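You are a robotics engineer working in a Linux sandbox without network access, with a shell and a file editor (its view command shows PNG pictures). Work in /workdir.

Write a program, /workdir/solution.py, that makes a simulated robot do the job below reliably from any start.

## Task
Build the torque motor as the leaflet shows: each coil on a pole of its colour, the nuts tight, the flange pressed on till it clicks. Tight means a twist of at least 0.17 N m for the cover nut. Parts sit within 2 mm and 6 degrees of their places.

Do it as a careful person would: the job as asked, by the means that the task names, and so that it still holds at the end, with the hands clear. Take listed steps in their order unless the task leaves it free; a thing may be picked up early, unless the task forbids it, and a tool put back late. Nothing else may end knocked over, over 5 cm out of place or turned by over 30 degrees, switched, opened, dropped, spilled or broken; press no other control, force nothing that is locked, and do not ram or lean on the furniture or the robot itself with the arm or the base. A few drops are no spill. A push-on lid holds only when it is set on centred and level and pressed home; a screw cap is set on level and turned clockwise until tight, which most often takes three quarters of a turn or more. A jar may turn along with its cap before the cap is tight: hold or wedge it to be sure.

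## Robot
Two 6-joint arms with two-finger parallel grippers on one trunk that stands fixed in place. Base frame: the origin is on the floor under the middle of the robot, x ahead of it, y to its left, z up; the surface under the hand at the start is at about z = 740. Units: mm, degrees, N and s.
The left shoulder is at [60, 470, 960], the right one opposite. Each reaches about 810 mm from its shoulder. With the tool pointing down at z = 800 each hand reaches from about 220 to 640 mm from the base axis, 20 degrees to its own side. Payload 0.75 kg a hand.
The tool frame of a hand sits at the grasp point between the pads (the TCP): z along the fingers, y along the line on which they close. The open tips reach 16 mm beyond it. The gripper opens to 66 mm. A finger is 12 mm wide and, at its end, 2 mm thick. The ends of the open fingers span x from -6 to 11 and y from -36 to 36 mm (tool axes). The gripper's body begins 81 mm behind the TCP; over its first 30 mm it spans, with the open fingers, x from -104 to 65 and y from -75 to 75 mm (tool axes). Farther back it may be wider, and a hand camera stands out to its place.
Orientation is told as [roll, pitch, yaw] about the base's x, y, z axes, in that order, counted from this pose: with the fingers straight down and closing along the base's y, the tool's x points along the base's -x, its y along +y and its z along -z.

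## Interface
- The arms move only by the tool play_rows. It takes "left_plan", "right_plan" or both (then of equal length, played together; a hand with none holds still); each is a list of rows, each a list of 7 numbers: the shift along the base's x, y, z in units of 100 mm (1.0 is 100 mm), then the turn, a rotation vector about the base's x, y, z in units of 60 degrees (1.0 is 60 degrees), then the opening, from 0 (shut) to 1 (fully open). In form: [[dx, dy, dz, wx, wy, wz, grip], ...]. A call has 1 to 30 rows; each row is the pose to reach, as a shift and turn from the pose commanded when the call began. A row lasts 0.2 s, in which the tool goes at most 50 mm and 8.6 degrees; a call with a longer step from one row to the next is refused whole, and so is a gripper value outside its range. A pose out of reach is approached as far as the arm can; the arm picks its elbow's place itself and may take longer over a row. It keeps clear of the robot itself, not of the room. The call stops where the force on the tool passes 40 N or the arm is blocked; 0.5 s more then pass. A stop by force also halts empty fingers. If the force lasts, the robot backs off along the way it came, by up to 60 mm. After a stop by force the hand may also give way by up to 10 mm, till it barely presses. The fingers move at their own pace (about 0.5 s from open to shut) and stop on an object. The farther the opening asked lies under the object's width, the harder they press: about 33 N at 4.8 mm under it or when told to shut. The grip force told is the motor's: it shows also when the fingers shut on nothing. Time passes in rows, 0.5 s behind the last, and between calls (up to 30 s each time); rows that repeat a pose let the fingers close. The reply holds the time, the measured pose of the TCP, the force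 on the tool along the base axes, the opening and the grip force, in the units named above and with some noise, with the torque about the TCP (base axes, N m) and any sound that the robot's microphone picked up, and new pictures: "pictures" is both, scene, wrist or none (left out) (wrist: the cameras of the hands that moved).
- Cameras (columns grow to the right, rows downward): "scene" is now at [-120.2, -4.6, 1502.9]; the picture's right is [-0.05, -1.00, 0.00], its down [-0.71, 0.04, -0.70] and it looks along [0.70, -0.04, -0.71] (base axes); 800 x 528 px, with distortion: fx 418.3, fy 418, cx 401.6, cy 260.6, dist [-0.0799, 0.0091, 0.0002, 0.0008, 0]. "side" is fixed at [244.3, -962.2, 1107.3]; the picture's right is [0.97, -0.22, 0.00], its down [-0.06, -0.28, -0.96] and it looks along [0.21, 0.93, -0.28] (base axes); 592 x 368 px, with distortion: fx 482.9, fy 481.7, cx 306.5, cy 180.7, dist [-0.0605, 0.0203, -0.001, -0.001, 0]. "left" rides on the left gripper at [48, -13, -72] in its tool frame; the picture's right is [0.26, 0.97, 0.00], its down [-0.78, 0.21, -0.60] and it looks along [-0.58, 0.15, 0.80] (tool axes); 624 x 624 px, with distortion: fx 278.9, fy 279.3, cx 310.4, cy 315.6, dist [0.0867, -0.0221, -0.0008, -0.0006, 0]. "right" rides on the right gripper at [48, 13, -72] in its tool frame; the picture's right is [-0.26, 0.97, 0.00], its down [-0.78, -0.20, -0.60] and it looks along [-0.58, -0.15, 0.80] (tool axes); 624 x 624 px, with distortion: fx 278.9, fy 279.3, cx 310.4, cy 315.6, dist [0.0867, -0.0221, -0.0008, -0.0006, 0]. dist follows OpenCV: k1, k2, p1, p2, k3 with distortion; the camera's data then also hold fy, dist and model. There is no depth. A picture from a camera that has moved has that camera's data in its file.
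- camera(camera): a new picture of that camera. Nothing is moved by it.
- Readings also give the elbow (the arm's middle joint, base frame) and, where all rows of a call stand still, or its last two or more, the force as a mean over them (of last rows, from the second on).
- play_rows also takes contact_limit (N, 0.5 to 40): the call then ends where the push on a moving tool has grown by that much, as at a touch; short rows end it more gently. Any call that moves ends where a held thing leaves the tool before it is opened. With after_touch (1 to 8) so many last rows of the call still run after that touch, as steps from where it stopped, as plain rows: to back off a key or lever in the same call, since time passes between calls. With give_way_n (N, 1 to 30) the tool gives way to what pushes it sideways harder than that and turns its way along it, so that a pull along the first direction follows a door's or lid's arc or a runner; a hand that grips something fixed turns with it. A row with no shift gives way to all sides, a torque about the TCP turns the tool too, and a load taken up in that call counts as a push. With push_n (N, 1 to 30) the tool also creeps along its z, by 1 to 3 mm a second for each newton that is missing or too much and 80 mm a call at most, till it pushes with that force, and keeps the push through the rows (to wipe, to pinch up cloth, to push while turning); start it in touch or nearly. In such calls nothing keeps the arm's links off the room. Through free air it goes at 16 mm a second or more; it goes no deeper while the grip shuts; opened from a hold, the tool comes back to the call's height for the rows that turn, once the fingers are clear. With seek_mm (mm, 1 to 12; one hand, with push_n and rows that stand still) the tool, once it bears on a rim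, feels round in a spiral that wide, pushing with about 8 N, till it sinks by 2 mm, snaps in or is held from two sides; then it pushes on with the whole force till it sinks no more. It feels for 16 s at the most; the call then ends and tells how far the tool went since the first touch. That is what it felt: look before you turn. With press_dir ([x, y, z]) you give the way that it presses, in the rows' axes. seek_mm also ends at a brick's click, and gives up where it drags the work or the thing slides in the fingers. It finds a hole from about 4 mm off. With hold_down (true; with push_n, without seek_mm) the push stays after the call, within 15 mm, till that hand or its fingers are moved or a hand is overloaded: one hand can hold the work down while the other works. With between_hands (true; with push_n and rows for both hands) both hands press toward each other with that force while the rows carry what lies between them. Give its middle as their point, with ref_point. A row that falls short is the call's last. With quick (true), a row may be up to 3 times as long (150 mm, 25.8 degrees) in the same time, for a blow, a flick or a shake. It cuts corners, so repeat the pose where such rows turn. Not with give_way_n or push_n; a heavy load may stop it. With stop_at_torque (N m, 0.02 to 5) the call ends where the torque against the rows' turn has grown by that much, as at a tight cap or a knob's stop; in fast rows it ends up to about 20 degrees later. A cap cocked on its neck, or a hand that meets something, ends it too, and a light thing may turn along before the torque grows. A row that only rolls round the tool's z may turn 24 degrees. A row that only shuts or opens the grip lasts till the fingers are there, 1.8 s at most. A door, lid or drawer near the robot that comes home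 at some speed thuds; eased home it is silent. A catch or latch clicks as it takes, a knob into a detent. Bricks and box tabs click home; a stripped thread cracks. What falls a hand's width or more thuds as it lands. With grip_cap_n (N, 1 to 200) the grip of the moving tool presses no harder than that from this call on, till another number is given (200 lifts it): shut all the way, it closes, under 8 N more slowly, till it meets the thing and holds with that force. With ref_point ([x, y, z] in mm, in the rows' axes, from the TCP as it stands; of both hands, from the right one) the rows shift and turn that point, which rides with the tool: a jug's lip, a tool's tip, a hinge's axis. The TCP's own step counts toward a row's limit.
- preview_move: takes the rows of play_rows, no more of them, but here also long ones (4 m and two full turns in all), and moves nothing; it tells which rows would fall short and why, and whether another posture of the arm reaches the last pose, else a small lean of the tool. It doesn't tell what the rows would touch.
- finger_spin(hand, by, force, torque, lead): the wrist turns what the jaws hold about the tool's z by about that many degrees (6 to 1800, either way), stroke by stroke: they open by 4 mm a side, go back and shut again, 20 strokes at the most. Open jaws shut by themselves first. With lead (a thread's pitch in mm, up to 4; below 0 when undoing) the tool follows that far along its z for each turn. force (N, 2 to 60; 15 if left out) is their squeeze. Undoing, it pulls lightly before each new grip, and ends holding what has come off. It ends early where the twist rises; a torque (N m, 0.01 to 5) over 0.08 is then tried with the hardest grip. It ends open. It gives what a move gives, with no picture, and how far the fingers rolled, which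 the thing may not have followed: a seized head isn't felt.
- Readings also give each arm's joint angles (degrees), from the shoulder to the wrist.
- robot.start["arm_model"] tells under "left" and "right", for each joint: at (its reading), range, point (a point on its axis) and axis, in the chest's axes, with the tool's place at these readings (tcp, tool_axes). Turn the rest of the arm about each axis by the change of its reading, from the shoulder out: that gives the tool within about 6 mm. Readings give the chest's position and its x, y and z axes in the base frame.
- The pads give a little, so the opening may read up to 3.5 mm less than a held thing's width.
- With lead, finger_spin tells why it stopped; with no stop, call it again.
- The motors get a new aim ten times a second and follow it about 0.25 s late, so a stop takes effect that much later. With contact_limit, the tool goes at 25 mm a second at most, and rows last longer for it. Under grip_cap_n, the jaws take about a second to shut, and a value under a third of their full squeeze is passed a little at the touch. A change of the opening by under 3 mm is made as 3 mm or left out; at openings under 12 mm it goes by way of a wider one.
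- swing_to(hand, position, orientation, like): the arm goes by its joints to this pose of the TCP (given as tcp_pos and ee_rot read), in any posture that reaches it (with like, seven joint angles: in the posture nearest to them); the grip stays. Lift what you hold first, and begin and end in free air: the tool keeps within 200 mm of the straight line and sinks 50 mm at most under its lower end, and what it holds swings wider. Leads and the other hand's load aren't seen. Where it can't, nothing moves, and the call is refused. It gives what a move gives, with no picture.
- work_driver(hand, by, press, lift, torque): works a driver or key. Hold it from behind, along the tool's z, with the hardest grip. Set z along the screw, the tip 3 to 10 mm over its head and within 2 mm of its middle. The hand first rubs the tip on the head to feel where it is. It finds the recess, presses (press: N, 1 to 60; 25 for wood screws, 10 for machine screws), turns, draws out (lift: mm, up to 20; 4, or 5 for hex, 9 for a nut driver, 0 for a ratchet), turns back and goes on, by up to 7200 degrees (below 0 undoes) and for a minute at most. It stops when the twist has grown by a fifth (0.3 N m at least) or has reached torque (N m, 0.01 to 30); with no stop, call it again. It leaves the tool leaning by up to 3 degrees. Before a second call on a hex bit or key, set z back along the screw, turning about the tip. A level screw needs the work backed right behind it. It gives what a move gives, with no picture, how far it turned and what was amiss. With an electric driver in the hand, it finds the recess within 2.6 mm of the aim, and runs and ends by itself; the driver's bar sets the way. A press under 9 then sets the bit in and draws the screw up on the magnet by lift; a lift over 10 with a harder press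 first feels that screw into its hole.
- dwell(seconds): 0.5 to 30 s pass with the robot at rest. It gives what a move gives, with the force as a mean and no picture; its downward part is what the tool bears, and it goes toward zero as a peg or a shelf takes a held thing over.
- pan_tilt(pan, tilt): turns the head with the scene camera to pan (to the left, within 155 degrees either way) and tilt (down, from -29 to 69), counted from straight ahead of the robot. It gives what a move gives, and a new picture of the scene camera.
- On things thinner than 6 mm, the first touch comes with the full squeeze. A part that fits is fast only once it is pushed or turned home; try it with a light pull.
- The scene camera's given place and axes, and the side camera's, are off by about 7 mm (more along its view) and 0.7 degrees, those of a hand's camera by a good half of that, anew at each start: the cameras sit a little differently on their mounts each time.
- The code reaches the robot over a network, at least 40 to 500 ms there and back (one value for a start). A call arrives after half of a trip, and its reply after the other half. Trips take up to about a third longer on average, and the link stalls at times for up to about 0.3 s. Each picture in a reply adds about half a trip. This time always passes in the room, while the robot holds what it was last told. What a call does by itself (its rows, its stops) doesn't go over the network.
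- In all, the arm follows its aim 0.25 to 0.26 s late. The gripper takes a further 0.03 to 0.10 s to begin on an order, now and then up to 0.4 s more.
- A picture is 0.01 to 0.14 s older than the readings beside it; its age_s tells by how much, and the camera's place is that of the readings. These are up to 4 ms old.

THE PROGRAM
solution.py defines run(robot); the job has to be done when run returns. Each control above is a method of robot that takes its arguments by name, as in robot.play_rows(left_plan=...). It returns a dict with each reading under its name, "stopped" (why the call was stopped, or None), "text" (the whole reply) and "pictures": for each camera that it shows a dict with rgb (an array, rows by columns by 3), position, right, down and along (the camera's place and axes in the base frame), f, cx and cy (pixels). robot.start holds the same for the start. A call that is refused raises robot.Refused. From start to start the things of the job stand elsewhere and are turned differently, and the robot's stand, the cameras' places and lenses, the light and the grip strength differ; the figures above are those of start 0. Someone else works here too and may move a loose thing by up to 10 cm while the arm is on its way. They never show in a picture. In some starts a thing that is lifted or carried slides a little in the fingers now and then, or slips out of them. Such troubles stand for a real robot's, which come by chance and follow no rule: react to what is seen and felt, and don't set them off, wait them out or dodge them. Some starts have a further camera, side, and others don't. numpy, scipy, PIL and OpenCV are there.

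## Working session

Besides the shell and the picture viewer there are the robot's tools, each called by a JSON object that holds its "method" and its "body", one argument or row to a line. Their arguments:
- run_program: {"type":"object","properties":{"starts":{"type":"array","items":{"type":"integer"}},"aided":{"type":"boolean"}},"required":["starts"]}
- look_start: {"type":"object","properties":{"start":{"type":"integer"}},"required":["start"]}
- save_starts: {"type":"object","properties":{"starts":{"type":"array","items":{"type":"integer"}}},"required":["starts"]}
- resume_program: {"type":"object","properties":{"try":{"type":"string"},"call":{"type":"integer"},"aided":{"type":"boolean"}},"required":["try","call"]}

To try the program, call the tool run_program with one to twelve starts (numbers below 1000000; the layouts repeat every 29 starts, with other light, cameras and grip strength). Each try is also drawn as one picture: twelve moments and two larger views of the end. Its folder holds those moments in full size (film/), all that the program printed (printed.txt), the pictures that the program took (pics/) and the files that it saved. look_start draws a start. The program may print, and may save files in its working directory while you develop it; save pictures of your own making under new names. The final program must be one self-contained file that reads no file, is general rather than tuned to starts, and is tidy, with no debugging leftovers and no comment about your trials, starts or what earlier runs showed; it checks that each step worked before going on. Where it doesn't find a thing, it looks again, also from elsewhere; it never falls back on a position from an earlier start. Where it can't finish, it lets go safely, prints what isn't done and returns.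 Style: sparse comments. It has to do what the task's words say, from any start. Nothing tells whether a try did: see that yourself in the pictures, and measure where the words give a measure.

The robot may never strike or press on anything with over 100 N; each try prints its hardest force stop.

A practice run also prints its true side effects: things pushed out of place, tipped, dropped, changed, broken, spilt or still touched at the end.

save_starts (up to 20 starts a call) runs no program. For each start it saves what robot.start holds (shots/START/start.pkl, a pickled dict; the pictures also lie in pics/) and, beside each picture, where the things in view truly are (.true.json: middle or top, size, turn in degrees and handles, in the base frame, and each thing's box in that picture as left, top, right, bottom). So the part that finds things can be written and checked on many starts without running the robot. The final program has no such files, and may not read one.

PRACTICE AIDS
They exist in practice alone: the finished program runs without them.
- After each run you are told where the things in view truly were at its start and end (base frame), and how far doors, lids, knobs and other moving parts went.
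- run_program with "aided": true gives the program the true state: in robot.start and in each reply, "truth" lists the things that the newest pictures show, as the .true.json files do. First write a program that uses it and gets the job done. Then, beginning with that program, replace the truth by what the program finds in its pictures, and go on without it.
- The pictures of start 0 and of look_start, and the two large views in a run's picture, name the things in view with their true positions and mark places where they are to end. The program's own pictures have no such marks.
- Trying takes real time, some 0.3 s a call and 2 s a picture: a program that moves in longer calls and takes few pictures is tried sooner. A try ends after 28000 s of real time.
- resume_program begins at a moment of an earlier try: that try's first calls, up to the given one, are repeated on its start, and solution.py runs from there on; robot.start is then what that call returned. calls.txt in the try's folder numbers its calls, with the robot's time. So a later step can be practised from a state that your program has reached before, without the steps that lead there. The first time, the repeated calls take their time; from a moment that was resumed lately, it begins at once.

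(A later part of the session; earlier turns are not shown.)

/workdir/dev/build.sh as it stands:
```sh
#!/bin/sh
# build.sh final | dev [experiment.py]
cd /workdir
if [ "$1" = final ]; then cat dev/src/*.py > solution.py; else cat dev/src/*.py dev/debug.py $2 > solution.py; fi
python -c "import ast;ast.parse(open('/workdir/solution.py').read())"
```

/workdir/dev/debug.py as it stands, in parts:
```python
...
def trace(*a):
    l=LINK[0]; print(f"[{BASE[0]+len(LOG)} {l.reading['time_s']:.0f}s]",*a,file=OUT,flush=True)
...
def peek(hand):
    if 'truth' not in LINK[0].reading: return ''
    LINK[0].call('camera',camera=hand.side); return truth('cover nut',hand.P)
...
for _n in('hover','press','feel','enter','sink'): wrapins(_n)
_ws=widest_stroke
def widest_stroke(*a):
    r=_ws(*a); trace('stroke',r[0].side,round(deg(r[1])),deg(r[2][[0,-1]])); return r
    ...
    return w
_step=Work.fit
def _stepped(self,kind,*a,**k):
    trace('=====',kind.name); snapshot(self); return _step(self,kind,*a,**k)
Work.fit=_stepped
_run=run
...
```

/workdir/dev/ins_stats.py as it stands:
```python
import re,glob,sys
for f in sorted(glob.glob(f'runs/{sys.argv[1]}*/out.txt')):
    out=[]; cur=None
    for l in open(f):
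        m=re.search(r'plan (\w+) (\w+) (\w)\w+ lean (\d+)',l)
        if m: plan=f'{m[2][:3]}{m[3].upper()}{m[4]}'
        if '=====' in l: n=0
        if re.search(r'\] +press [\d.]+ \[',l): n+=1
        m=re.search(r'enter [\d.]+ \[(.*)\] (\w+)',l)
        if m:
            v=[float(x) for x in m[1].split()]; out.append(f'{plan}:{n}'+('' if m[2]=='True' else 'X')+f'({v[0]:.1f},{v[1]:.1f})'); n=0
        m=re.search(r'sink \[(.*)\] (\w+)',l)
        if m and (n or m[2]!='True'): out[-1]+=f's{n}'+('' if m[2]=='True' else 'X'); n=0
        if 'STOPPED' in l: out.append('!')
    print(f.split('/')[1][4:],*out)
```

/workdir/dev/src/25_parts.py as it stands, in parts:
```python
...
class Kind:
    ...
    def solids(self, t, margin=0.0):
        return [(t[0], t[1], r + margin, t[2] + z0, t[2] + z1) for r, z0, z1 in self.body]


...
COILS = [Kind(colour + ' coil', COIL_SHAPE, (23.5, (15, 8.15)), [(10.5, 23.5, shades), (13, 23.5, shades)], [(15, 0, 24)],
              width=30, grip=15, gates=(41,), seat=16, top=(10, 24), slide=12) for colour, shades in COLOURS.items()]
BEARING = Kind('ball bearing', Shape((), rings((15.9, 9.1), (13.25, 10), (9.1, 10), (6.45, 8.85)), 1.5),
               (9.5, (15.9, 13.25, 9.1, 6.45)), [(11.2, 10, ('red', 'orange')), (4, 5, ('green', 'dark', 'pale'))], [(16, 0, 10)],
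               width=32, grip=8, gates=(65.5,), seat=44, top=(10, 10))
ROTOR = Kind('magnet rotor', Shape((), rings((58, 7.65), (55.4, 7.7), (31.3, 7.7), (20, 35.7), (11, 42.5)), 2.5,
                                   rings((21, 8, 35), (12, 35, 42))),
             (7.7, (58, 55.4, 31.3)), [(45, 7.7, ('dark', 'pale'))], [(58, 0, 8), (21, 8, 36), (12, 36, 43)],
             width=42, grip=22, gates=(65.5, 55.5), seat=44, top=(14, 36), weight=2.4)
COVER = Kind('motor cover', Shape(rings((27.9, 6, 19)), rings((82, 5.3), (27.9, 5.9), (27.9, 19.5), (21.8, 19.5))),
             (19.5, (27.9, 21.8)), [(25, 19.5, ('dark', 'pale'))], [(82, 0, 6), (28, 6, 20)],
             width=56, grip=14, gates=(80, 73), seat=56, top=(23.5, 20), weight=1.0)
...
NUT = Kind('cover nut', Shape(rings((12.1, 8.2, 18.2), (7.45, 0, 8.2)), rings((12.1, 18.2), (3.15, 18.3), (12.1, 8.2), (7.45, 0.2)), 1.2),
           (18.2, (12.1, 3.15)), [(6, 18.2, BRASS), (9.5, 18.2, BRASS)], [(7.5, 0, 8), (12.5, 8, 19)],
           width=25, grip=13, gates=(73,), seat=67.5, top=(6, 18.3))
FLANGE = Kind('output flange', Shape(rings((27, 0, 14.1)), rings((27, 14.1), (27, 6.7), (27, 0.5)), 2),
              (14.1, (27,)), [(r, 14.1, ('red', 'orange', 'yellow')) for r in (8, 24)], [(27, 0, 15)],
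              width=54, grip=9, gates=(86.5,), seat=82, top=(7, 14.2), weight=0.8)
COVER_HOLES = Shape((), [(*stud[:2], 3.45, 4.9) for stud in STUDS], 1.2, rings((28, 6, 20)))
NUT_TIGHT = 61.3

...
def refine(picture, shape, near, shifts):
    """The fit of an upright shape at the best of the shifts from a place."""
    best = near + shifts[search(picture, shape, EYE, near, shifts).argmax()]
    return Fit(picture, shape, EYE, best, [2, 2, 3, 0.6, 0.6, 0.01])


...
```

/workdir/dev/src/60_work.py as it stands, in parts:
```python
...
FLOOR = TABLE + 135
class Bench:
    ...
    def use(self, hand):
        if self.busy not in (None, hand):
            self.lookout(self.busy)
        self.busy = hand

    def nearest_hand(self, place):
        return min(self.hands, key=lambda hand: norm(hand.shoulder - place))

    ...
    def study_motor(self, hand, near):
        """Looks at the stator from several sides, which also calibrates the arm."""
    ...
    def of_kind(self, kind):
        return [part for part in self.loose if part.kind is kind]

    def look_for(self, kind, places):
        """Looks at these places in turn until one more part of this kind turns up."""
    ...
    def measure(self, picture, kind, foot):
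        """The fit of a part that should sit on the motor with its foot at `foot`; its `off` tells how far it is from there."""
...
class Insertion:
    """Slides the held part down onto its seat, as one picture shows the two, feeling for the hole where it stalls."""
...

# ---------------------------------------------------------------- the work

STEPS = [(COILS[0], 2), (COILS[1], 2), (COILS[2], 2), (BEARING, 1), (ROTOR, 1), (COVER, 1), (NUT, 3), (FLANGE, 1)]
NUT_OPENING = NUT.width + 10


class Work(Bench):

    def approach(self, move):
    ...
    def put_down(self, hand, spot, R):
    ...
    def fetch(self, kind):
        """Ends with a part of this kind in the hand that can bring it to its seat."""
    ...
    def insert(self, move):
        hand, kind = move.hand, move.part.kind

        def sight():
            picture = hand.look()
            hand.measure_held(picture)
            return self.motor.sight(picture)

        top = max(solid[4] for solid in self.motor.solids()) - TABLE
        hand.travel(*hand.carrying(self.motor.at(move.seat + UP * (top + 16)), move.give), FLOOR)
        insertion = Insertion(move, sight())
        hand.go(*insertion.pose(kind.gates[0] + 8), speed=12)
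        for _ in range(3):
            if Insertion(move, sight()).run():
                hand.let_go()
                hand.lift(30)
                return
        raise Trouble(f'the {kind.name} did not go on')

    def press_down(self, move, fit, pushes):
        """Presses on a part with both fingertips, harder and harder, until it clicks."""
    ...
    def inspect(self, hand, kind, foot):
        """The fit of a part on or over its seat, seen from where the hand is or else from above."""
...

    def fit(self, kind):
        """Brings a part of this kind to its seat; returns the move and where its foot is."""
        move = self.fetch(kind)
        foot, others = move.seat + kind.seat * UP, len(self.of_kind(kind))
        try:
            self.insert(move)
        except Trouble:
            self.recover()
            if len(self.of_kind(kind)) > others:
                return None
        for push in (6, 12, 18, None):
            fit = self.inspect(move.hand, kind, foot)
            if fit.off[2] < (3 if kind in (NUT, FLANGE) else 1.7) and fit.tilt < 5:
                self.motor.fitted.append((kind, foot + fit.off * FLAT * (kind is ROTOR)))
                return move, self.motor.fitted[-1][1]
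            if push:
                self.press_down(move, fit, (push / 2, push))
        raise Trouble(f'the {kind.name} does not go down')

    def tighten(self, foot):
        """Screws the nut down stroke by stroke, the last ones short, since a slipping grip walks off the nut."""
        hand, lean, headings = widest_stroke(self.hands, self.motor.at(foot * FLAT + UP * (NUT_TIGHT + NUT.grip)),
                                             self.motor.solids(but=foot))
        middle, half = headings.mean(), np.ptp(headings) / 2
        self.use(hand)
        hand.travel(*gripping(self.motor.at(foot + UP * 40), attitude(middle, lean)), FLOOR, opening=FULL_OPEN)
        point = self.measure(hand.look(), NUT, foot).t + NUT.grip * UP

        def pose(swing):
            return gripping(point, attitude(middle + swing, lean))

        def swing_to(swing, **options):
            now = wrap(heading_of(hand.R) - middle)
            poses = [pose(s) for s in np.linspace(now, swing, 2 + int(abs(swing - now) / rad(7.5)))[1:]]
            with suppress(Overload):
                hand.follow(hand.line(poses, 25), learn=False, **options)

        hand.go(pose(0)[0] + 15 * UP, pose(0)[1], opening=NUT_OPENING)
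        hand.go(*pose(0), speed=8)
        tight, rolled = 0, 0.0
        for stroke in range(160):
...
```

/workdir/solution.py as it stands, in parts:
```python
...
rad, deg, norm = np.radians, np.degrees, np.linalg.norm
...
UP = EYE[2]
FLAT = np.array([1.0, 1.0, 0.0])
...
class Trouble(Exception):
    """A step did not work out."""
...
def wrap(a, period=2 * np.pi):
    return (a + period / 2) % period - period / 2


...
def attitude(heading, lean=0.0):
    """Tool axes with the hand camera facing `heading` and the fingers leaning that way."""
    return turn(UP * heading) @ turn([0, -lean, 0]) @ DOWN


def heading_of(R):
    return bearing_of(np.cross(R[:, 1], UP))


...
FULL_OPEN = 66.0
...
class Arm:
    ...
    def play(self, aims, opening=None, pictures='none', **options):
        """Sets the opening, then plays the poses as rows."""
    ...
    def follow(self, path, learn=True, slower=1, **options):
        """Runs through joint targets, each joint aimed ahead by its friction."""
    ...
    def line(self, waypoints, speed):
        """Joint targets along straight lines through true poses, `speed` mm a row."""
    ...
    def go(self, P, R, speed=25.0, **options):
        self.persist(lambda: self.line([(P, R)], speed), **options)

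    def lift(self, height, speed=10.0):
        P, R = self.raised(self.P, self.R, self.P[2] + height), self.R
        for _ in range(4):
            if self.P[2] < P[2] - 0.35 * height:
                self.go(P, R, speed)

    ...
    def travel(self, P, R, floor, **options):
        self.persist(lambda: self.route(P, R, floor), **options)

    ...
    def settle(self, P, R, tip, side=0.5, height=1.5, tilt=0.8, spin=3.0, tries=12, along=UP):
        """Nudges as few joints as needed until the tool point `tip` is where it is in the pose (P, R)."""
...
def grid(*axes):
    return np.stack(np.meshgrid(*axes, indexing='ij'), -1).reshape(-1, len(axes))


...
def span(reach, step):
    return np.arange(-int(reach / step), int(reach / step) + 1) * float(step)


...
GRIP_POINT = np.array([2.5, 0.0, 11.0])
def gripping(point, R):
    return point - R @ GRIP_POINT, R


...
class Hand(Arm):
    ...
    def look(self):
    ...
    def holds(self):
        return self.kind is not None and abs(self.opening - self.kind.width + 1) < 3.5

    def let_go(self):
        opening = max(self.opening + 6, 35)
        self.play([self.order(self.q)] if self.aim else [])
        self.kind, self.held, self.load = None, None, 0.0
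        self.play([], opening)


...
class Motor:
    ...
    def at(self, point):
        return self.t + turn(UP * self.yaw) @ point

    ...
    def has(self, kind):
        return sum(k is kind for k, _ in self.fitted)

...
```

```bash
cd /workdir && python - <<'E'
W='dev/src/60_work.py'
s=open(W).read()
def sub(a,b):
    global s
    assert s.count(a)==1,(a,s.count(a)); s=s.replace(a,b)
sub('''            if Insertion(move, sight()).run():
                hand.let_go()
                hand.lift(30)
                return
''','''            if Insertion(move, sight()).run():
                return
''')
a=s.index('    def fit(self, kind):')
s=s[:a]+'''    def fit(self, kind):
        """Brings a part of this kind to a free seat; returns the move that did it."""
        move = self.fetch(kind)
        hand, foot = move.hand, move.seat + kind.seat * UP
        try:
            self.insert(move)
        except Trouble:
            dropped_on_seat = not hand.holds() and norm((hand.foot() - self.motor.at(foot))[:2]) < 6
            if not dropped_on_seat:
                raise
        hand.let_go()
        hand.lift(30)
        for push in (6, 12, 18, None):
            fit = self.inspect(hand, kind, foot)
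            if fit.off[2] < (3 if kind in (NUT, FLANGE) else 1.7) and fit.tilt < 5:
                self.motor.fitted.append((kind, foot + fit.off * FLAT * (kind is ROTOR)))
                return move
            if push:
                self.press_down(move, fit, (push / 2, push))
        raise Trouble(f'the {kind.name} does not go down')

    def tighten(self, foot):
        hand, lean, headings = widest_stroke(self.hands, self.motor.at(foot * FLAT + UP * (NUT_TIGHT + NUT.grip)),
                                             self.motor.solids(but=foot))
        self.use(hand)
        hand.travel(*gripping(self.motor.at(foot + UP * 40), attitude(headings.mean(), lean)), FLOOR, opening=FULL_OPEN)
        tight = Screwing(hand, lean, headings, self.measure(hand.look(), NUT, foot).t).run(foot)
        hand.play([], Screwing.OPENING)
        hand.lift(30)
        if not tight or self.inspect(hand, NUT, foot).off[2] > 1.7:
            raise Trouble('a nut did not get tight')

    def press_flange(self, move, foot, clicks):
        if self.link.clicks == clicks:
            self.press_down(move, self.inspect(move.hand, FLANGE, foot), (4, 10, 14, 17, 20, 23, 26, 30))
        self.inspect(move.hand, FLANGE, foot)
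        if self.link.clicks == clicks:
            raise Trouble('the flange did not click')

    def free_hand(self):
        """Puts back what the busy hand holds and lifts it clear."""
        hand = self.busy
        if hand.holds():
            with suppress(Trouble):
                hand.lift(30)
                self.put_down(hand, *hand.origin)
        hand.let_go()
        hand.lift(40)

    def recover(self):
        """Frees the hand, looks for what has got lost and measures the motor anew."""
        if self.busy:
            place = self.busy.P
            self.free_hand()
            if self.table_edge is not None:
                for kind in set(ORDER):
                    if self.motor.has(kind) + len(self.of_kind(kind)) < ORDER.count(kind):
                        self.look_for(kind, [(place, 0.0), (place, 0.8)])
                self.calibration.places.append(self.calibration.places[-1].copy())
                self.study_motor(self.nearest_hand(self.motor.t), self.motor.t)

    def insist(self, step, *arguments):
        for attempt in range(ATTEMPTS):
            try:
                if attempt:
                    self.recover()
                return step(*arguments)
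            except Trouble:
                if attempt == ATTEMPTS - 1:
                    raise

    def add(self, kind):
        if kind is COVER:
            self.insist(self.clear_the_way)
        clicks = self.link.clicks
        move = self.insist(self.fit, kind)
        foot = self.motor.fitted[-1][1]
        if kind is NUT:
            self.insist(self.tighten, foot)
        if kind is FLANGE:
            self.insist(self.press_flange, move, foot, clicks)

    def build(self):
        try:
            if self.table_edge is None:
                self.insist(self.prepare)
            for kind in ORDER[self.done:]:
                self.add(kind)
                self.done += 1
        except Trouble as trouble:
            print(f'Gave up because {trouble}. Not done:', ', '.join(kind.name for kind in ORDER[self.done:]))
            if self.busy:
                with suppress(Trouble):
                    self.free_hand()
        with suppress(Trouble):
            self.use(None)


def run(robot):
    Work(robot).build()
'''
sub('''# ---------------------------------------------------------------- the work

STEPS = [(COILS[0], 2), (COILS[1], 2), (COILS[2], 2), (BEARING, 1), (ROTOR, 1), (COVER, 1), (NUT, 3), (FLANGE, 1)]
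NUT_OPENING = NUT.width + 10


class Work(Bench):
''','''# ---------------------------------------------------------------- screwing a nut down

class Screwing:
    """Turns a nut about its stud by swinging the hand to and fro between the given headings."""
    OPENING = NUT.width + 10
    TORQUE = 0.22

    def __init__(self, hand, lean, headings, foot):
        self.hand, self.lean, self.middle, self.half = hand, lean, headings.mean(), np.ptp(headings) / 2
        self.point = foot + NUT.grip * UP

    def pose(self, swing):
        return gripping(self.point, attitude(self.middle + swing, self.lean))

    def swing(self):
        return wrap(heading_of(self.hand.R) - self.middle)

    def swing_to(self, swing, **options):
        steps = np.linspace(self.swing(), swing, 2 + int(abs(swing - self.swing()) / rad(7.5)))[1:]
        with suppress(Overload):
            self.hand.follow(self.hand.line([self.pose(step) for step in steps], 25), learn=False, **options)

    def centre(self):
        fit = refine(self.hand.look(), NUT.shape, self.point - NUT.grip * UP, grid(*[span(4, 1)] * 3))
        if fit.support < 0.5:
            raise Trouble('the nut is not between the fingers')
        self.point = fit.t + NUT.grip * UP

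    def stroke(self, reach, look, **options):
        """Grips and turns; returns the turns made and whether the nut resisted with the full torque."""
        hand = self.hand
        self.swing_to(reach, opening=self.OPENING)
        if look:
            self.centre()
        hand.settle(*self.pose(reach), GRIP_POINT, side=1.5, height=2, tilt=2, spin=6, tries=4)
        start = self.swing()
        try:
            self.swing_to(-reach, opening=0, **options)
            resisted = -hand.torque @ hand.R[:, 2] > 0.1 + 0.15 * np.cos(self.lean)
        except Stopped as stop:
            resisted = 'torque' in str(stop)
        return (start - self.swing()) / (2 * np.pi), resisted

    def run(self, foot):
        """Follows the nut's height in `foot`. The last strokes are short, since a slipping grip walks off the nut."""
        P, R = self.pose(0)
        self.hand.go(P + 15 * UP, R, opening=self.OPENING)
        self.hand.go(P, R, speed=8)
        tight, rolled = 0, 0.0
        for count in range(160):
            if foot[2] > NUT_TIGHT + 0.3 + self.half / np.pi:
                turns, _ = self.stroke(self.half, count % 3 == 0)
            else:
                turns, resisted = self.stroke(min(self.half, rad(22)), count % 3 == 0, stop_at_torque=self.TORQUE)
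                tight += resisted
            drop = min(turns * NUT_PITCH, foot[2] - NUT_TIGHT)
            foot[2] -= drop
            self.point = self.point - drop * UP
            rolled += turns
            if tight == 3 or rolled > 8:
                break
        return tight == 3


# ---------------------------------------------------------------- the work

ORDER = [coil for coil in COILS for _ in range(2)] + [BEARING, ROTOR, COVER, NUT, NUT, NUT, FLANGE]
ATTEMPTS = 6


class Work(Bench):
    done = 0
''')
open(W,'w').write(s)
s=open('dev/src/25_parts.py').read(); s=s.replace('NUT_TIGHT = 61.3','NUT_TIGHT, NUT_PITCH = 61.3, 1.0'); open('dev/src/25_parts.py','w').write(s)
s=open('dev/debug.py').read()
s=s.replace('''_ws=widest_stroke''','''_stroke=Screwing.stroke
def _stroked(self,*a,**k):
    r=_stroke(self,*a,**k); h=self.hand; self.total=getattr(self,'total',0)+r[0]*360
    trace('rolled',round(self.total),(h.P+h.R@GRIP_POINT-self.point)@attitude(heading_of(h.R)),h.opening,round(h.torque[2],2),r[1],peek(h) if k else ''); return r
Screwing.stroke=_stroked
_yaw=cover_yaw
def cover_yaw(*a):
    r=_yaw(*a); trace('  cover yaw',r if r is None else round(deg(r),1)); return r
_ws=widest_stroke''')
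s=s.replace('''_step=Work.fit''','_step=Work.add').replace('Work.fit=_stepped','Work.add=_stepped')
open('dev/debug.py','w').write(s)
E
dev/build.sh final && python -m pyflakes solution.py 2>/dev/null; grep -n "trace(\|peek\|show(" solution.py; awk 'length>130' solution.py | wc -l; wc -l solution.py; dev/build.sh dev; grep -l "." start0/pics/* | head -3; ls shots/3/pics
```

```text
36:    cosine = (np.trace(R) - 1) / 2
5
1612 solution.py
start0/pics/000_left.json
start0/pics/000_left.png
start0/pics/000_right.json
000_left.json
000_left.png
000_left.true.json
000_right.json
000_right.png
000_right.true.json
000_scene.json
000_scene.png
000_scene.true.json
000_side.json
000_side.png
000_side.true.json
```

```bash
cd /workdir && sed -i 's/for kind in set(ORDER):/for kind in dict.fromkeys(ORDER):/' dev/src/60_work.py && dev/build.sh dev
```

```text
(no output)
```

{"method": "run_program", "body": {
  "starts": [31,32,54,30,33,34,35,37,39,41,42,45]
}}

```text
start 31: the program ran to its end; ended at 1411 s after 696 calls; force stops 0; side effects: none; picture: runs/024_start31/film.png
truly, at the start (base frame, mm): motor stator middle [472.0, 111.0, 776.0], turned -83.0 degrees; red coil middle [458.0, 245.0, 752.0], turned -74.0 degrees; yellow coil middle [662.0, 383.0, 752.0], turned -85.0 degrees; blue coil middle [308.0, 144.0, 752.0], turned 157.0 degrees; red coil middle [616.0, 279.0, 752.0], turned -27.0 degrees; yellow coil middle [456.0, 388.0, 752.0], turned -133.0 degrees; blue coil middle [522.0, 306.0, 752.0], turned 143.0 degrees; ball bearing middle [609.0, 209.0, 745.0], turned 58.0 degrees; magnet rotor middle [328.0, -89.0, 761.0], turned -94.0 degrees; motor cover middle [532.0, -221.0, 750.0], turned 146.0 degrees; output flange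 middle [351.0, 426.0, 747.0], turned 109.0 degrees; cover nut middle [604.0, 121.0, 749.0], turned 61.0 degrees; cover nut middle [306.0, 37.0, 749.0], turned -23.0 degrees; cover nut middle [353.0, 325.0, 749.0], turned -109.0 degrees; green plug middle [430.0, -418.0, 747.0], turned 1.0 degrees
truly, at the end (base frame, mm): motor stator middle [471.0, 112.0, 776.0], turned -82.0 degrees; red coil middle [465.0, 158.0, 768.0], turned -83.0 degrees; yellow coil middle [514.0, 95.0, 768.0], turned -84.0 degrees; blue coil middle [435.0, 84.0, 768.0], turned 148.0 degrees; red coil middle [478.0, 67.0, 768.0], turned 5.0 degrees; yellow coil middle [429.0, 130.0, 768.0], turned -162.0 degrees; blue coil middle [508.0, 140.0, 768.0], turned 134.0 degrees; ball bearing middle [471.0, 112.0, 789.0], turned 49.0 degrees; magnet rotor middle [471.0, 112.0, 805.0], turned -74.0 degrees; motor cover middle [471.0, 112.0, 806.0], turned 158.0 degrees; output flange middle [471.0, 112.0, 828.0], turned 80.0 degrees; cover nut middle [428.0, 168.0, 810.0], turned -10.0 degrees; cover nut middle [541.0, 122.0, 810.0], turned -21.0 degrees; cover nut middle [445.0, 47.0, 810.0], turned -150.0 degrees; yellow plug middle [330.0, -518.0, 747.0], turned 1.0 degrees; blue plug middle [380.0, -548.0, 747.0], turned 1.0 degrees

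start 32: the program ran to its end; ended at 1378 s after 729 calls; force stops 0; side effects: none; picture: runs/024_start32/film.png
truly, at the start (base frame, mm): motor stator middle [491.0, 113.0, 776.0], turned -89.0 degrees; red coil middle [328.0, 326.0, 752.0], turned -132.0 degrees; yellow coil middle [343.0, 208.0, 752.0], turned 164.0 degrees; blue coil middle [542.0, 385.0, 752.0], turned 88.0 degrees; red coil middle [320.0, -102.0, 752.0], turned -13.0 degrees; yellow coil middle [398.0, -45.0, 752.0], turned 164.0 degrees; blue coil middle [617.0, 185.0, 752.0], turned 30.0 degrees; ball bearing middle [364.0, 135.0, 745.0], turned -8.0 degrees; magnet rotor middle [353.0, -267.0, 761.0], turned -148.0 degrees; motor cover middle [539.0, -218.0, 750.0], turned -87.0 degrees; output flange middle [613.0, 272.0, 747.0], turned -142.0 degrees; cover nut middle [366.0, 51.0, 749.0], turned 63.0 degrees; cover nut middle [315.0, -12.0, 749.0], turned -101.0 degrees; cover nut middle [268.0, -78.0, 749.0], turned 127.0 degrees; leaflet middle [769.0, -43.0, 873.0], turned -93.0 degrees
truly, at the end (base frame, mm): motor stator middle [490.0, 114.0, 776.0], turned -88.0 degrees; red coil middle [488.0, 160.0, 768.0], turned -124.0 degrees; yellow coil middle [449.0, 136.0, 768.0], turned 155.0 degrees; blue coil middle [451.0, 90.0, 768.0], turned 89.0 degrees; red coil middle [491.0, 69.0, 768.0], turned 68.0 degrees; yellow coil middle [530.0, 93.0, 768.0], turned -156.0 degrees; blue coil middle [529.0, 139.0, 768.0], turned 0.0 degrees; ball bearing middle [490.0, 114.0, 789.0], turned 4.0 degrees; magnet rotor middle [490.0, 114.0, 805.0], turned -116.0 degrees; motor cover middle [490.0, 114.0, 806.0], turned -88.0 degrees; output flange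 middle [490.0, 114.0, 828.0], turned -142.0 degrees; cover nut middle [453.0, 174.0, 810.0], turned -7.0 degrees; cover nut middle [457.0, 53.0, 810.0], turned -114.0 degrees; cover nut middle [560.0, 117.0, 810.0], turned 147.0 degrees; green plug middle [430.0, -518.0, 747.0], turned 1.0 degrees; yellow plug middle [330.0, -618.0, 747.0], turned 1.0 degrees

start 54: the program ran to its end; ended at 1618 s after 946 calls; force stops 2, the hardest at 40 N; side effects: none; picture: runs/024_start54/film.png
truly, at the start (base frame, mm): motor stator middle [571.0, -4.0, 776.0], turned -11.0 degrees; red coil middle [530.0, 389.0, 752.0], turned -49.0 degrees; yellow coil middle [408.0, 26.0, 752.0], turned -32.0 degrees; blue coil middle [383.0, 93.0, 752.0], turned -7.0 degrees; red coil middle [605.0, 146.0, 752.0], turned 106.0 degrees; yellow coil middle [516.0, 192.0, 752.0], turned 169.0 degrees; blue coil middle [457.0, 168.0, 752.0], turned 130.0 degrees; ball bearing middle [403.0, 348.0, 745.0], turned 10.0 degrees; magnet rotor middle [436.0, -265.0, 761.0], turned 41.0 degrees; motor cover middle [664.0, -253.0, 750.0], turned -63.0 degrees; output flange middle [621.0, 314.0, 747.0], turned -63.0 degrees; cover nut middle [392.0, 268.0, 749.0], turned 84.0 degrees; cover nut middle [395.0, 172.0, 749.0], turned 4.0 degrees; cover nut middle [383.0, -33.0, 749.0], turned -158.0 degrees
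truly, at the end (base frame, mm): motor stator middle [572.0, -4.0, 776.0], turned -13.0 degrees; red coil middle [617.0, -15.0, 768.0], turned -110.0 degrees; yellow coil middle [541.0, -38.0, 768.0], turned -3.0 degrees; blue coil middle [585.0, -48.0, 768.0], turned -39.0 degrees; red coil middle [527.0, 6.0, 768.0], turned 74.0 degrees; yellow coil middle [603.0, 29.0, 768.0], turned 167.0 degrees; blue coil middle [559.0, 40.0, 768.0], turned 128.0 degrees; ball bearing middle [572.0, -4.0, 789.0], turned 12.0 degrees; magnet rotor middle [572.0, -4.0, 805.0], turned 91.0 degrees; motor cover middle [572.0, -4.0, 806.0], turned -13.0 degrees; output flange middle [572.0, -4.0, 828.0], turned -72.0 degrees; cover nut middle [505.0, -25.0, 810.0], turned 54.0 degrees; cover nut middle [588.0, 64.0, 810.0], turned -3.0 degrees; cover nut middle [623.0, -52.0, 810.0], turned -177.0 degrees; yellow plug middle [430.0, -618.0, 747.0], turned 1.0 degrees; green plug middle [530.0, -518.0, 747.0], turned 1.0 degrees

start 30: the program ran to its end; ended at 1545 s after 726 calls; force stops 2, the hardest at 40 N; side effects: none; picture: runs/024_start30/film.png
truly, at the start (base frame, mm): motor stator middle [519.0, -97.0, 776.0], turned 3.0 degrees; red coil middle [543.0, 153.0, 752.0], turned 90.0 degrees; yellow coil middle [334.0, 0.0, 752.0], turned 42.0 degrees; blue coil middle [521.0, 39.0, 752.0], turned -158.0 degrees; red coil middle [361.0, 237.0, 752.0], turned -55.0 degrees; yellow coil middle [356.0, -65.0, 752.0], turned -119.0 degrees; blue coil middle [306.0, 172.0, 752.0], turned -124.0 degrees; ball bearing middle [606.0, 42.0, 745.0], turned -160.0 degrees; magnet rotor middle [316.0, -306.0, 761.0], turned 5.0 degrees; motor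 cover middle [508.0, -407.0, 750.0], turned 14.0 degrees; output flange middle [659.0, 228.0, 747.0], turned -78.0 degrees; cover nut middle [385.0, 169.0, 749.0], turned -22.0 degrees; cover nut middle [451.0, 96.0, 749.0], turned 9.0 degrees; cover nut middle [378.0, -209.0, 749.0], turned 159.0 degrees
truly, at the end (base frame, mm): motor stator middle [515.0, -99.0, 776.0], turned 6.0 degrees; red coil middle [561.0, -94.0, 768.0], turned 34.0 degrees; yellow coil middle [497.0, -141.0, 768.0], turned 16.0 degrees; blue coil middle [488.0, -62.0, 768.0], turned -169.0 degrees; red coil middle [469.0, -104.0, 768.0], turned -102.0 degrees; yellow coil middle [533.0, -57.0, 768.0], turned -96.0 degrees; blue coil middle [542.0, -136.0, 768.0], turned -150.0 degrees; ball bearing middle [506.0, -83.0, 772.0], turned -143.0 degrees; magnet rotor middle [316.0, -306.0, 761.0], turned 5.0 degrees; motor cover middle [508.0, -407.0, 750.0], turned 14.0 degrees; output flange middle [659.0, 228.0, 747.0], turned -78.0 degrees; cover nut middle [385.0, 169.0, 749.0], turned -22.0 degrees; cover nut middle [451.0, 96.0, 749.0], turned 9.0 degrees; cover nut middle [378.0, -209.0, 749.0], turned 159.0 degrees; green plug middle [430.0, -618.0, 747.0], turned 1.0 degrees; orange plug middle [480.0, -648.0, 747.0], turned 1.0 degrees
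Gave up because no ball bearing was found. Not done: ball bearing, magnet rotor, motor cover, cover nut, cover nut, cover nut, output flange

start 33: the program ran to its end; ended at 1216 s after 662 calls; force stops 0; side effects: none; picture: runs/024_start33/film.png
truly, at the start (base frame, mm): motor stator middle [473.0, -68.0, 776.0], turned -89.0 degrees; red coil middle [612.0, 137.0, 752.0], turned 112.0 degrees; yellow coil middle [603.0, 207.0, 752.0], turned -74.0 degrees; blue coil middle [342.0, -112.0, 752.0], turned 105.0 degrees; red coil middle [365.0, 74.0, 752.0], turned -65.0 degrees; yellow coil middle [503.0, 182.0, 752.0], turned -83.0 degrees; blue coil middle [472.0, 298.0, 752.0], turned 75.0 degrees; ball bearing middle [383.0, 179.0, 745.0], turned 72.0 degrees; magnet rotor middle [326.0, -384.0, 761.0], turned -129.0 degrees; motor cover middle [531.0, -334.0, 750.0], turned -68.0 degrees; output flange middle [603.0, 43.0, 747.0], turned 94.0 degrees; cover nut middle [341.0, -7.0, 749.0], turned -69.0 degrees; cover nut middle [442.0, 178.0, 749.0], turned 143.0 degrees; cover nut middle [495.0, 128.0, 749.0], turned 71.0 degrees
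truly, at the end (base frame, mm): motor stator middle [473.0, -68.0, 776.0], turned -89.0 degrees; red coil middle [472.0, -22.0, 768.0], turned 102.0 degrees; yellow coil middle [433.0, -46.0, 768.0], turned -124.0 degrees; blue coil middle [433.0, -92.0, 768.0], turned 115.0 degrees; red coil middle [474.0, -114.0, 768.0], turned -85.0 degrees; yellow coil middle [513.0, -91.0, 768.0], turned -149.0 degrees; blue coil middle [513.0, -45.0, 768.0], turned 16.0 degrees; ball bearing middle [473.0, -68.0, 789.0], turned 91.0 degrees; magnet rotor middle [473.0, -68.0, 805.0], turned -109.0 degrees; motor cover middle [473.0, -68.0, 806.0], turned -89.0 degrees; output flange middle [473.0, -68.0, 828.0], turned 84.0 degrees; cover nut middle [543.0, -67.0, 810.0], turned -115.0 degrees; cover nut middle [439.0, -129.0, 810.0], turned -100.0 degrees; cover nut middle [437.0, -8.0, 810.0], turned -8.0 degrees; green plug middle [430.0, -618.0, 747.0], turned 1.0 degrees; orange plug middle [480.0, -648.0, 747.0], turned 1.0 degrees

start 34: the program ran to its end; ended at 1852 s after 1019 calls; force stops 0; side effects: none; picture: runs/024_start34/film.png
truly, at the start (base frame, mm): motor stator middle [488.0, -39.0, 776.0], turned -91.0 degrees; red coil middle [628.0, -121.0, 752.0], turned -179.0 degrees; yellow coil middle [307.0, 294.0, 752.0], turned -154.0 degrees; blue coil middle [648.0, 300.0, 752.0], turned 135.0 degrees; red coil middle [365.0, 218.0, 752.0], turned -163.0 degrees; yellow coil middle [299.0, -83.0, 752.0], turned -156.0 degrees; blue coil middle [384.0, 302.0, 752.0], turned -110.0 degrees; ball bearing middle [426.0, 167.0, 745.0], turned 179.0 degrees; magnet rotor middle [333.0, -307.0, 761.0], turned 56.0 degrees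; motor cover middle [536.0, -286.0, 750.0], turned -80.0 degrees; output flange middle [508.0, 309.0, 747.0], turned 9.0 degrees; cover nut middle [593.0, 117.0, 749.0], turned 120.0 degrees; cover nut middle [361.0, -7.0, 749.0], turned 96.0 degrees; cover nut middle [539.0, 102.0, 749.0], turned -160.0 degrees
truly, at the end (base frame, mm): motor stator middle [498.0, -57.0, 776.0], turned -96.0 degrees; red coil middle [493.0, -103.0, 768.0], turned 175.0 degrees; yellow coil middle [535.0, -85.0, 768.0], turned 37.0 degrees; blue coil middle [456.0, -76.0, 768.0], turned 99.0 degrees; red coil middle [503.0, -12.0, 768.0], turned 170.0 degrees; yellow coil middle [461.0, -30.0, 768.0], turned -174.0 degrees; blue coil middle [540.0, -39.0, 768.0], turned -117.0 degrees; ball bearing middle [498.0, -57.0, 789.0], turned 142.0 degrees; magnet rotor middle [498.0, -57.0, 805.0], turned 39.0 degrees; motor cover middle [499.0, -57.0, 806.0], turned -96.0 degrees; output flange middle [498.0, -57.0, 828.0], turned -41.0 degrees; cover nut middle [457.0, -114.0, 810.0], turned 83.0 degrees; cover nut middle [568.0, -65.0, 810.0], turned 34.0 degrees; cover nut middle [470.0, 7.0, 810.0], turned 154.0 degrees; green plug middle [430.0, -568.0, 747.0], turned 1.0 degrees; orange plug middle [480.0, -598.0, 747.0], turned 1.0 degrees

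start 35: the program ran to its end; ended at 1638 s after 746 calls; force stops 0; side effects: none; picture: runs/024_start35/film.png
truly, at the start (base frame, mm): motor stator middle [581.0, -113.0, 776.0], turned 163.0 degrees; red coil middle [340.0, 35.0, 752.0], turned 162.0 degrees; yellow coil middle [427.0, 184.0, 752.0], turned -119.0 degrees; blue coil middle [569.0, 265.0, 752.0], turned 73.0 degrees; red coil middle [505.0, 33.0, 752.0], turned 108.0 degrees; yellow coil middle [388.0, -114.0, 752.0], turned 7.0 degrees; blue coil middle [451.0, 66.0, 752.0], turned 26.0 degrees; ball bearing middle [365.0, 178.0, 745.0], turned 112.0 degrees; magnet rotor middle [389.0, -291.0, 761.0], turned -108.0 degrees; motor cover middle [648.0, -398.0, 750.0], turned 102.0 degrees; output flange middle [644.0, 47.0, 747.0], turned 78.0 degrees; cover nut middle [395.0, -34.0, 749.0], turned 114.0 degrees; cover nut middle [330.0, -180.0, 749.0], turned 63.0 degrees; cover nut middle [422.0, 15.0, 749.0], turned 75.0 degrees; green plug middle [480.0, -568.0, 747.0], turned 1.0 degrees; orange plug middle [530.0, -598.0, 747.0], turned 1.0 degrees
truly, at the end (base frame, mm): motor stator middle [581.0, -113.0, 776.0], turned 163.0 degrees; red coil middle [536.0, -99.0, 768.0], turned 142.0 degrees; yellow coil middle [614.0, -82.0, 768.0], turned -148.0 degrees; blue coil middle [570.0, -68.0, 768.0], turned 13.0 degrees; red coil middle [624.0, -126.0, 768.0], turned 118.0 degrees; yellow coil middle [547.0, -144.0, 768.0], turned 26.0 degrees; blue coil middle [591.0, -158.0, 768.0], turned 5.0 degrees; ball bearing middle [365.0, 178.0, 745.0], turned 112.0 degrees; magnet rotor middle [389.0, -291.0, 761.0], turned -108.0 degrees; motor cover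 middle [648.0, -398.0, 750.0], turned 102.0 degrees; output flange middle [644.0, 47.0, 747.0], turned 78.0 degrees; cover nut middle [395.0, -34.0, 749.0], turned 114.0 degrees; cover nut middle [330.0, -180.0, 749.0], turned 63.0 degrees; cover nut middle [422.0, 15.0, 749.0], turned 75.0 degrees; green plug middle [480.0, -568.0, 747.0], turned 1.0 degrees; yellow plug middle [380.0, -668.0, 747.0], turned 1.0 degrees
Gave up because the ball bearing could not be taken. Not done: ball bearing, magnet rotor, motor cover, cover nut, cover nut, cover nut, output flange

start 37: the program ran to its end; ended at 1368 s after 667 calls; force stops 0; side effects: none; picture: runs/024_start37/film.png
truly, at the start (base frame, mm): motor stator middle [460.0, -53.0, 776.0], turned -89.0 degrees; red coil middle [594.0, 61.0, 752.0], turned 47.0 degrees; yellow coil middle [288.0, 218.0, 752.0], turned -133.0 degrees; blue coil middle [437.0, 76.0, 752.0], turned -96.0 degrees; red coil middle [353.0, 179.0, 752.0], turned 57.0 degrees; yellow coil middle [597.0, -68.0, 752.0], turned -149.0 degrees; blue coil middle [384.0, 105.0, 752.0], turned 112.0 degrees; ball bearing middle [470.0, 297.0, 745.0], turned 177.0 degrees; magnet rotor middle [314.0, -316.0, 761.0], turned 95.0 degrees; motor cover middle [524.0, -340.0, 750.0], turned -90.0 degrees; output flange middle [577.0, 251.0, 747.0], turned 74.0 degrees; cover nut middle [287.0, 131.0, 749.0], turned 98.0 degrees; cover nut middle [308.0, -217.0, 749.0], turned -45.0 degrees; cover nut middle [586.0, -180.0, 749.0], turned -103.0 degrees
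truly, at the end (base frame, mm): motor stator middle [459.0, -54.0, 776.0], turned -90.0 degrees; red coil middle [459.0, -100.0, 768.0], turned 17.0 degrees; yellow coil middle [419.0, -31.0, 768.0], turned -133.0 degrees; blue coil middle [420.0, -77.0, 768.0], turned -106.0 degrees; red coil middle [459.0, -8.0, 768.0], turned 56.0 degrees; yellow coil middle [499.0, -77.0, 768.0], turned -140.0 degrees; blue coil middle [499.0, -31.0, 768.0], turned 82.0 degrees; ball bearing middle [459.0, -54.0, 789.0], turned 128.0 degrees; magnet rotor middle [459.0, -54.0, 805.0], turned 114.0 degrees; motor cover middle [459.0, -54.0, 806.0], turned -89.0 degrees; output flange middle [459.0, -54.0, 828.0], turned 44.0 degrees; cover nut middle [424.0, 7.0, 810.0], turned 73.0 degrees; cover nut middle [424.0, -115.0, 810.0], turned -77.0 degrees; cover nut middle [529.0, -54.0, 810.0], turned -132.0 degrees; green plug middle [430.0, -618.0, 747.0], turned 1.0 degrees; orange plug middle [480.0, -648.0, 747.0], turned 1.0 degrees

start 39: the program ran to its end; ended at 1296 s after 691 calls; force stops 0; side effects: none; picture: runs/024_start39/film.png
truly, at the start (base frame, mm): motor stator middle [468.0, -118.0, 776.0], turned 176.0 degrees; red coil middle [550.0, 167.0, 752.0], turned 113.0 degrees; yellow coil middle [441.0, 92.0, 752.0], turned 7.0 degrees; blue coil middle [413.0, 21.0, 752.0], turned 60.0 degrees; red coil middle [443.0, 274.0, 752.0], turned -56.0 degrees; yellow coil middle [339.0, 160.0, 752.0], turned 58.0 degrees; blue coil middle [596.0, 103.0, 752.0], turned -22.0 degrees; ball bearing middle [303.0, 220.0, 745.0], turned -27.0 degrees; magnet rotor middle [349.0, -368.0, 761.0], turned -143.0 degrees; motor cover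 middle [584.0, -420.0, 750.0], turned 163.0 degrees; output flange middle [510.0, 60.0, 747.0], turned 99.0 degrees; cover nut middle [611.0, -133.0, 749.0], turned 74.0 degrees; cover nut middle [622.0, 183.0, 749.0], turned -15.0 degrees; cover nut middle [275.0, -120.0, 749.0], turned -127.0 degrees
truly, at the end (base frame, mm): motor stator middle [466.0, -119.0, 776.0], turned 177.0 degrees; red coil middle [421.0, -116.0, 768.0], turned 74.0 degrees; yellow coil middle [441.0, -157.0, 768.0], turned -73.0 degrees; blue coil middle [487.0, -160.0, 768.0], turned 41.0 degrees; red coil middle [512.0, -121.0, 768.0], turned -96.0 degrees; yellow coil middle [492.0, -80.0, 768.0], turned 49.0 degrees; blue coil middle [446.0, -78.0, 768.0], turned -82.0 degrees; ball bearing middle [466.0, -119.0, 789.0], turned -56.0 degrees; magnet rotor middle [467.0, -119.0, 805.0], turned -122.0 degrees; motor cover middle [466.0, -119.0, 806.0], turned 177.0 degrees; output flange middle [467.0, -119.0, 828.0], turned 60.0 degrees; cover nut middle [463.0, -189.0, 810.0], turned 51.0 degrees; cover nut middle [408.0, -80.0, 810.0], turned 141.0 degrees; cover nut middle [529.0, -87.0, 810.0], turned -167.0 degrees; green plug middle [430.0, -618.0, 747.0], turned 1.0 degrees; orange plug middle [480.0, -648.0, 747.0], turned 1.0 degrees

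start 41: the program ran to its end; ended at 1529 s after 811 calls; force stops 1, the hardest at 40 N; side effects: none; picture: runs/024_start41/film.png
truly, at the start (base frame, mm): motor stator middle [504.0, 20.0, 776.0], turned 77.0 degrees; red coil middle [373.0, 291.0, 752.0], turned 35.0 degrees; yellow coil middle [403.0, 171.0, 752.0], turned -104.0 degrees; blue coil middle [571.0, 246.0, 752.0], turned 156.0 degrees; red coil middle [550.0, 177.0, 752.0], turned 4.0 degrees; yellow coil middle [338.0, 202.0, 752.0], turned 44.0 degrees; blue coil middle [527.0, 384.0, 752.0], turned 177.0 degrees; ball bearing middle [346.0, 354.0, 745.0], turned -33.0 degrees; magnet rotor middle [348.0, -299.0, 761.0], turned 107.0 degrees; motor cover middle [637.0, -338.0, 750.0], turned 42.0 degrees; output flange middle [450.0, 275.0, 747.0], turned -112.0 degrees; cover nut middle [303.0, 6.0, 749.0], turned 7.0 degrees; cover nut middle [369.0, 49.0, 749.0], turned 77.0 degrees; cover nut middle [328.0, 108.0, 749.0], turned -178.0 degrees
truly, at the end (base frame, mm): motor stator middle [505.0, 20.0, 776.0], turned 76.0 degrees; red coil middle [494.0, -25.0, 768.0], turned 76.0 degrees; yellow coil middle [471.0, 51.0, 768.0], turned -74.0 degrees; blue coil middle [549.0, 33.0, 768.0], turned 87.0 degrees; red coil middle [516.0, 64.0, 768.0], turned -6.0 degrees; yellow coil middle [538.0, -12.0, 768.0], turned 74.0 degrees; blue coil middle [461.0, 7.0, 768.0], turned 137.0 degrees; ball bearing middle [505.0, 20.0, 789.0], turned -92.0 degrees; magnet rotor middle [505.0, 20.0, 805.0], turned -175.0 degrees; motor cover middle [505.0, 20.0, 806.0], turned 76.0 degrees; output flange middle [505.0, 20.0, 828.0], turned -121.0 degrees; cover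 nut middle [553.0, 71.0, 810.0], turned 1.0 degrees; cover nut middle [524.0, -47.0, 810.0], turned -8.0 degrees; cover nut middle [437.0, 36.0, 810.0], turned 126.0 degrees; green plug middle [430.0, -518.0, 747.0], turned 1.0 degrees; yellow plug middle [330.0, -618.0, 747.0], turned 1.0 degrees

start 42: the program ran to its end; ended at 1199 s after 602 calls; force stops 0; side effects: none; picture: runs/024_start42/film.png
truly, at the start (base frame, mm): motor stator middle [453.0, 175.0, 776.0], turned -98.0 degrees; red coil middle [400.0, 359.0, 752.0], turned -177.0 degrees; yellow coil middle [461.0, 587.0, 752.0], turned -100.0 degrees; blue coil middle [295.0, 366.0, 752.0], turned 9.0 degrees; red coil middle [599.0, 376.0, 752.0], turned -124.0 degrees; yellow coil middle [320.0, 308.0, 752.0], turned 180.0 degrees; blue coil middle [611.0, 177.0, 752.0], turned -25.0 degrees; ball bearing middle [598.0, 268.0, 745.0], turned -33.0 degrees; magnet rotor middle [386.0, -79.0, 761.0], turned -50.0 degrees; motor cover middle [622.0, -111.0, 750.0], turned -174.0 degrees; output flange middle [545.0, 521.0, 747.0], turned -119.0 degrees; cover nut middle [367.0, 308.0, 749.0], turned -176.0 degrees; cover nut middle [328.0, 57.0, 749.0], turned -56.0 degrees; cover nut middle [530.0, 49.0, 749.0], turned 158.0 degrees; green plug middle [430.0, -318.0, 747.0], turned 1.0 degrees
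truly, at the end (base frame, mm): motor stator middle [452.0, 176.0, 776.0], turned -97.0 degrees; red coil middle [457.0, 222.0, 768.0], turned 154.0 degrees; yellow coil middle [489.0, 149.0, 768.0], turned -169.0 degrees; blue coil middle [494.0, 194.0, 768.0], turned 0.0 degrees; red coil middle [447.0, 131.0, 768.0], turned -73.0 degrees; yellow coil middle [415.0, 204.0, 768.0], turned 150.0 degrees; blue coil middle [410.0, 158.0, 768.0], turned -45.0 degrees; ball bearing middle [452.0, 176.0, 789.0], turned -15.0 degrees; magnet rotor middle [452.0, 176.0, 805.0], turned -10.0 degrees; motor cover middle [453.0, 176.0, 806.0], turned -97.0 degrees; output flange middle [452.0, 176.0, 828.0], turned 110.0 degrees; cover nut middle [522.0, 168.0, 810.0], turned 26.0 degrees; cover nut middle [410.0, 120.0, 810.0], turned 141.0 degrees; cover nut middle [424.0, 240.0, 810.0], turned 131.0 degrees; blue plug middle [380.0, -448.0, 747.0], turned 1.0 degrees; yellow plug middle [330.0, -418.0, 747.0], turned 1.0 degrees

start 45: the program ran to its end; ended at 897 s after 532 calls; force stops 0; side effects: none; picture: runs/024_start45/film.png
truly, at the start (base frame, mm): motor stator middle [433.0, -58.0, 776.0], turned 79.0 degrees; red coil middle [599.0, 287.0, 752.0], turned -97.0 degrees; yellow coil middle [455.0, 338.0, 752.0], turned 165.0 degrees; blue coil middle [449.0, 75.0, 752.0], turned -73.0 degrees; red coil middle [581.0, -62.0, 752.0], turned -160.0 degrees; yellow coil middle [514.0, 181.0, 752.0], turned -156.0 degrees; blue coil middle [552.0, 125.0, 752.0], turned 154.0 degrees; ball bearing middle [595.0, 19.0, 745.0], turned -146.0 degrees; magnet rotor middle [363.0, -302.0, 761.0], turned -91.0 degrees; motor cover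 middle [597.0, -393.0, 750.0], turned 118.0 degrees; output flange middle [388.0, 259.0, 747.0], turned -179.0 degrees; cover nut middle [615.0, 174.0, 749.0], turned -108.0 degrees; cover nut middle [291.0, -197.0, 749.0], turned 8.0 degrees; cover nut middle [436.0, 172.0, 749.0], turned -11.0 degrees
truly, at the end (base frame, mm): motor stator middle [433.0, -58.0, 776.0], turned 79.0 degrees; red coil middle [442.0, -13.0, 768.0], turned -116.0 degrees; yellow coil middle [467.0, -89.0, 768.0], turned 135.0 degrees; blue coil middle [476.0, -44.0, 768.0], turned -81.0 degrees; red coil middle [424.0, -103.0, 768.0], turned 180.0 degrees; yellow coil middle [398.0, -28.0, 768.0], turned 145.0 degrees; blue coil middle [389.0, -73.0, 768.0], turned 133.0 degrees; ball bearing middle [433.0, -58.0, 789.0], turned -148.0 degrees; magnet rotor middle [433.0, -58.0, 805.0], turned -71.0 degrees; motor cover middle [433.0, -58.0, 806.0], turned -161.0 degrees; output flange middle [388.0, 259.0, 747.0], turned -179.0 degrees; cover nut middle [615.0, 174.0, 749.0], turned -108.0 degrees; cover nut middle [291.0, -197.0, 749.0], turned 8.0 degrees; cover nut middle [436.0, 172.0, 749.0], turned -11.0 degrees; green plug middle [430.0, -568.0, 747.0], turned 1.0 degrees; orange plug middle [480.0, -598.0, 747.0], turned 1.0 degrees
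Gave up because the fingers did not get around the cover nut. Not done: cover nut, cover nut, cover nut, output flange
```

```bash
cd /workdir; for s in 30 31 32 33 34 35 37 39 41 42 45 54; do echo "== $s"; grep -E "TROUBLE|left the tool|Error" runs/024_start$s/out.txt | cut -c1-110 | sed 's/TROUBLE Trouble//' | head -8; done; python dev/ins_stats.py 024 | sed -E 's/\([^)]*\)//g; s/ !//g'
```

```text
== 30
[235 433s]  the fingers did not get around the blue coil
[268 505s]  the fingers did not get around the blue coil
[367 678s]  the ball bearing is not on its seat
[438 852s]  no ball bearing was found
[509 1023s]  no ball bearing was found
[580 1194s]  no ball bearing was found
[651 1365s]  no ball bearing was found
[722 1536s]  no ball bearing was found
== 31
[492 922s]  the fingers did not get around the cover nut
[515 961s]  the fingers did not get around the cover nut
[560 1088s]  the cover nut could not be taken
== 32
[335 482s] STOPPED stopped in row 9 (left hand): the held thing left the tool; the commanded pose is now the m
[673 1297s] STOPPED stopped in row 1 (left hand): the held thing left the tool; the commanded pose is now the 
== 33
== 34
[120 208s] STOPPED stopped in row 5 (left hand): the held thing left the tool; the commanded pose is now the m
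[280 455s]  the fingers did not get around the magnet rotor
[559 892s]  the nut is not between the fingers
[597 970s]  the nut is not between the fingers
[758 1225s]  the motor is not where it was
== 35
[362 592s]  the ball bearing could not be taken
[438 801s]  the ball bearing could not be taken
[514 1009s]  the ball bearing could not be taken
[590 1216s]  the ball bearing could not be taken
[666 1424s]  the ball bearing could not be taken
[742 1632s]  the ball bearing could not be taken
== 37
== 39
== 41
== 42
== 45
[169 309s] STOPPED stopped in row 5 (left hand): the held thing left the tool; the commanded pose is now the m
[374 622s]  the fingers did not get around the cover nut
[405 676s]  the fingers did not get around the cover nut
[436 729s]  the fingers did not get around the cover nut
[466 782s]  the fingers did not get around the cover nut
[497 835s]  the fingers did not get around the cover nut
[528 889s]  the fingers did not get around the cover nut
== 54
[512 637s]  the motor cover did not go on
start30 coiR0:5 coiR28:2 coiR0:9 coiR22:11 coiR34:2 coiR34:8 beaL50:1
start31 coiL0:2 coiL16:7 coiL0:1 coiL16:1 coiL0:6 coiL8:2 beaL16:7 rotL34:1 rotL34:2 covL16:2 covL16:2 nutL16:10 nutL8:6 nutL22:1 flaL0:7
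start32 coiL0:2 coiL22:11 coiL0:1 coiL16:2 coiL8:9 coiL22:2 beaL0:1 rotL28:1 rotL28:2 covL22:6 covL22:8 nutL16:1 nutL8:2 nutL0:2 flaL8:9
start33 coiR16:2 coiL22:2 coiL22:2 coiR8:9 coiR0:2 coiL34:2 beaL34:2 rotR8:1 rotR8:2 covR8:2 covR8:2 nutR22:2 nutL16:2 nutR0:2 flaL40:2
start34 coiL22:2 coiR28:2 coiR8:2 coiR16:1 coiL28:2 coiL34:7 beaL28:10 rotR22:2 rotR22:2 covR16:8 covR16:21 nutR28:19 nutL16:1 nutL40:1 flaL34:2
start35 coiR16:1 coiR40:2 coiR8:10 coiR34:21 coiR28:10 coiR28:2
start37 coiL16:1 coiR0:5 coiL16:1 coiR34:8 coiL28:2 coiL28:11 beaL28:11 rotR8:4 rotR8:1 covR8:2 covR8:2 nutR22:1 nutL8:1 nutR0:2 flaL28:2
start39 coiL40:2 coiR8:9 coiR34:2 coiR34:9 coiR16:2 coiL40:9 beaR0:2 rotR0:1 rotR0:7 covR0:2 covR0:11 nutR16:2 nutR22:2 nutL28:2 flaR0:1
start41 coiL16:5 coiL34:2 coiL8:2 coiL34:24X coiL34:9 coiL16:10 coiL34:2 beaL22:2 rotR50:1 rotR50:2 covR28:2 covR28:2 nutL22:9 nutR22:5 nutL8:2 flaL22:24X flaL22:16
start42 coiL0:2 coiL8:2 coiL0:2 coiL8:7 coiL0:1 coiL22:2 beaL8:10 rotL40:1 rotL40:7 covL16:1 covL16:1 nutL0:2 nutL0:1 nutL22:1 flaL0:2
start45 coiL16:2 coiR28:2 coiL16:2 coiR0:9 coiR16:2 coiL22:2 beaL45:18 rotR0:1 rotR0:1 covR0:2 covR0:2
start54 coiL28:2 coiL50:2 coiR34:2 coiL40:2 coiL28:2 coiR34:2 beaL40:20 rotR50:6 rotR50:24X rotR50:1 rotR50:9 covR50:2 covR50:24X covR50:2 covR50:24X covR50:1 covR50:24X covR50:2 covR50:8 nutR45:2 nutL28:2 nutL34:2 flaL40:2
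```

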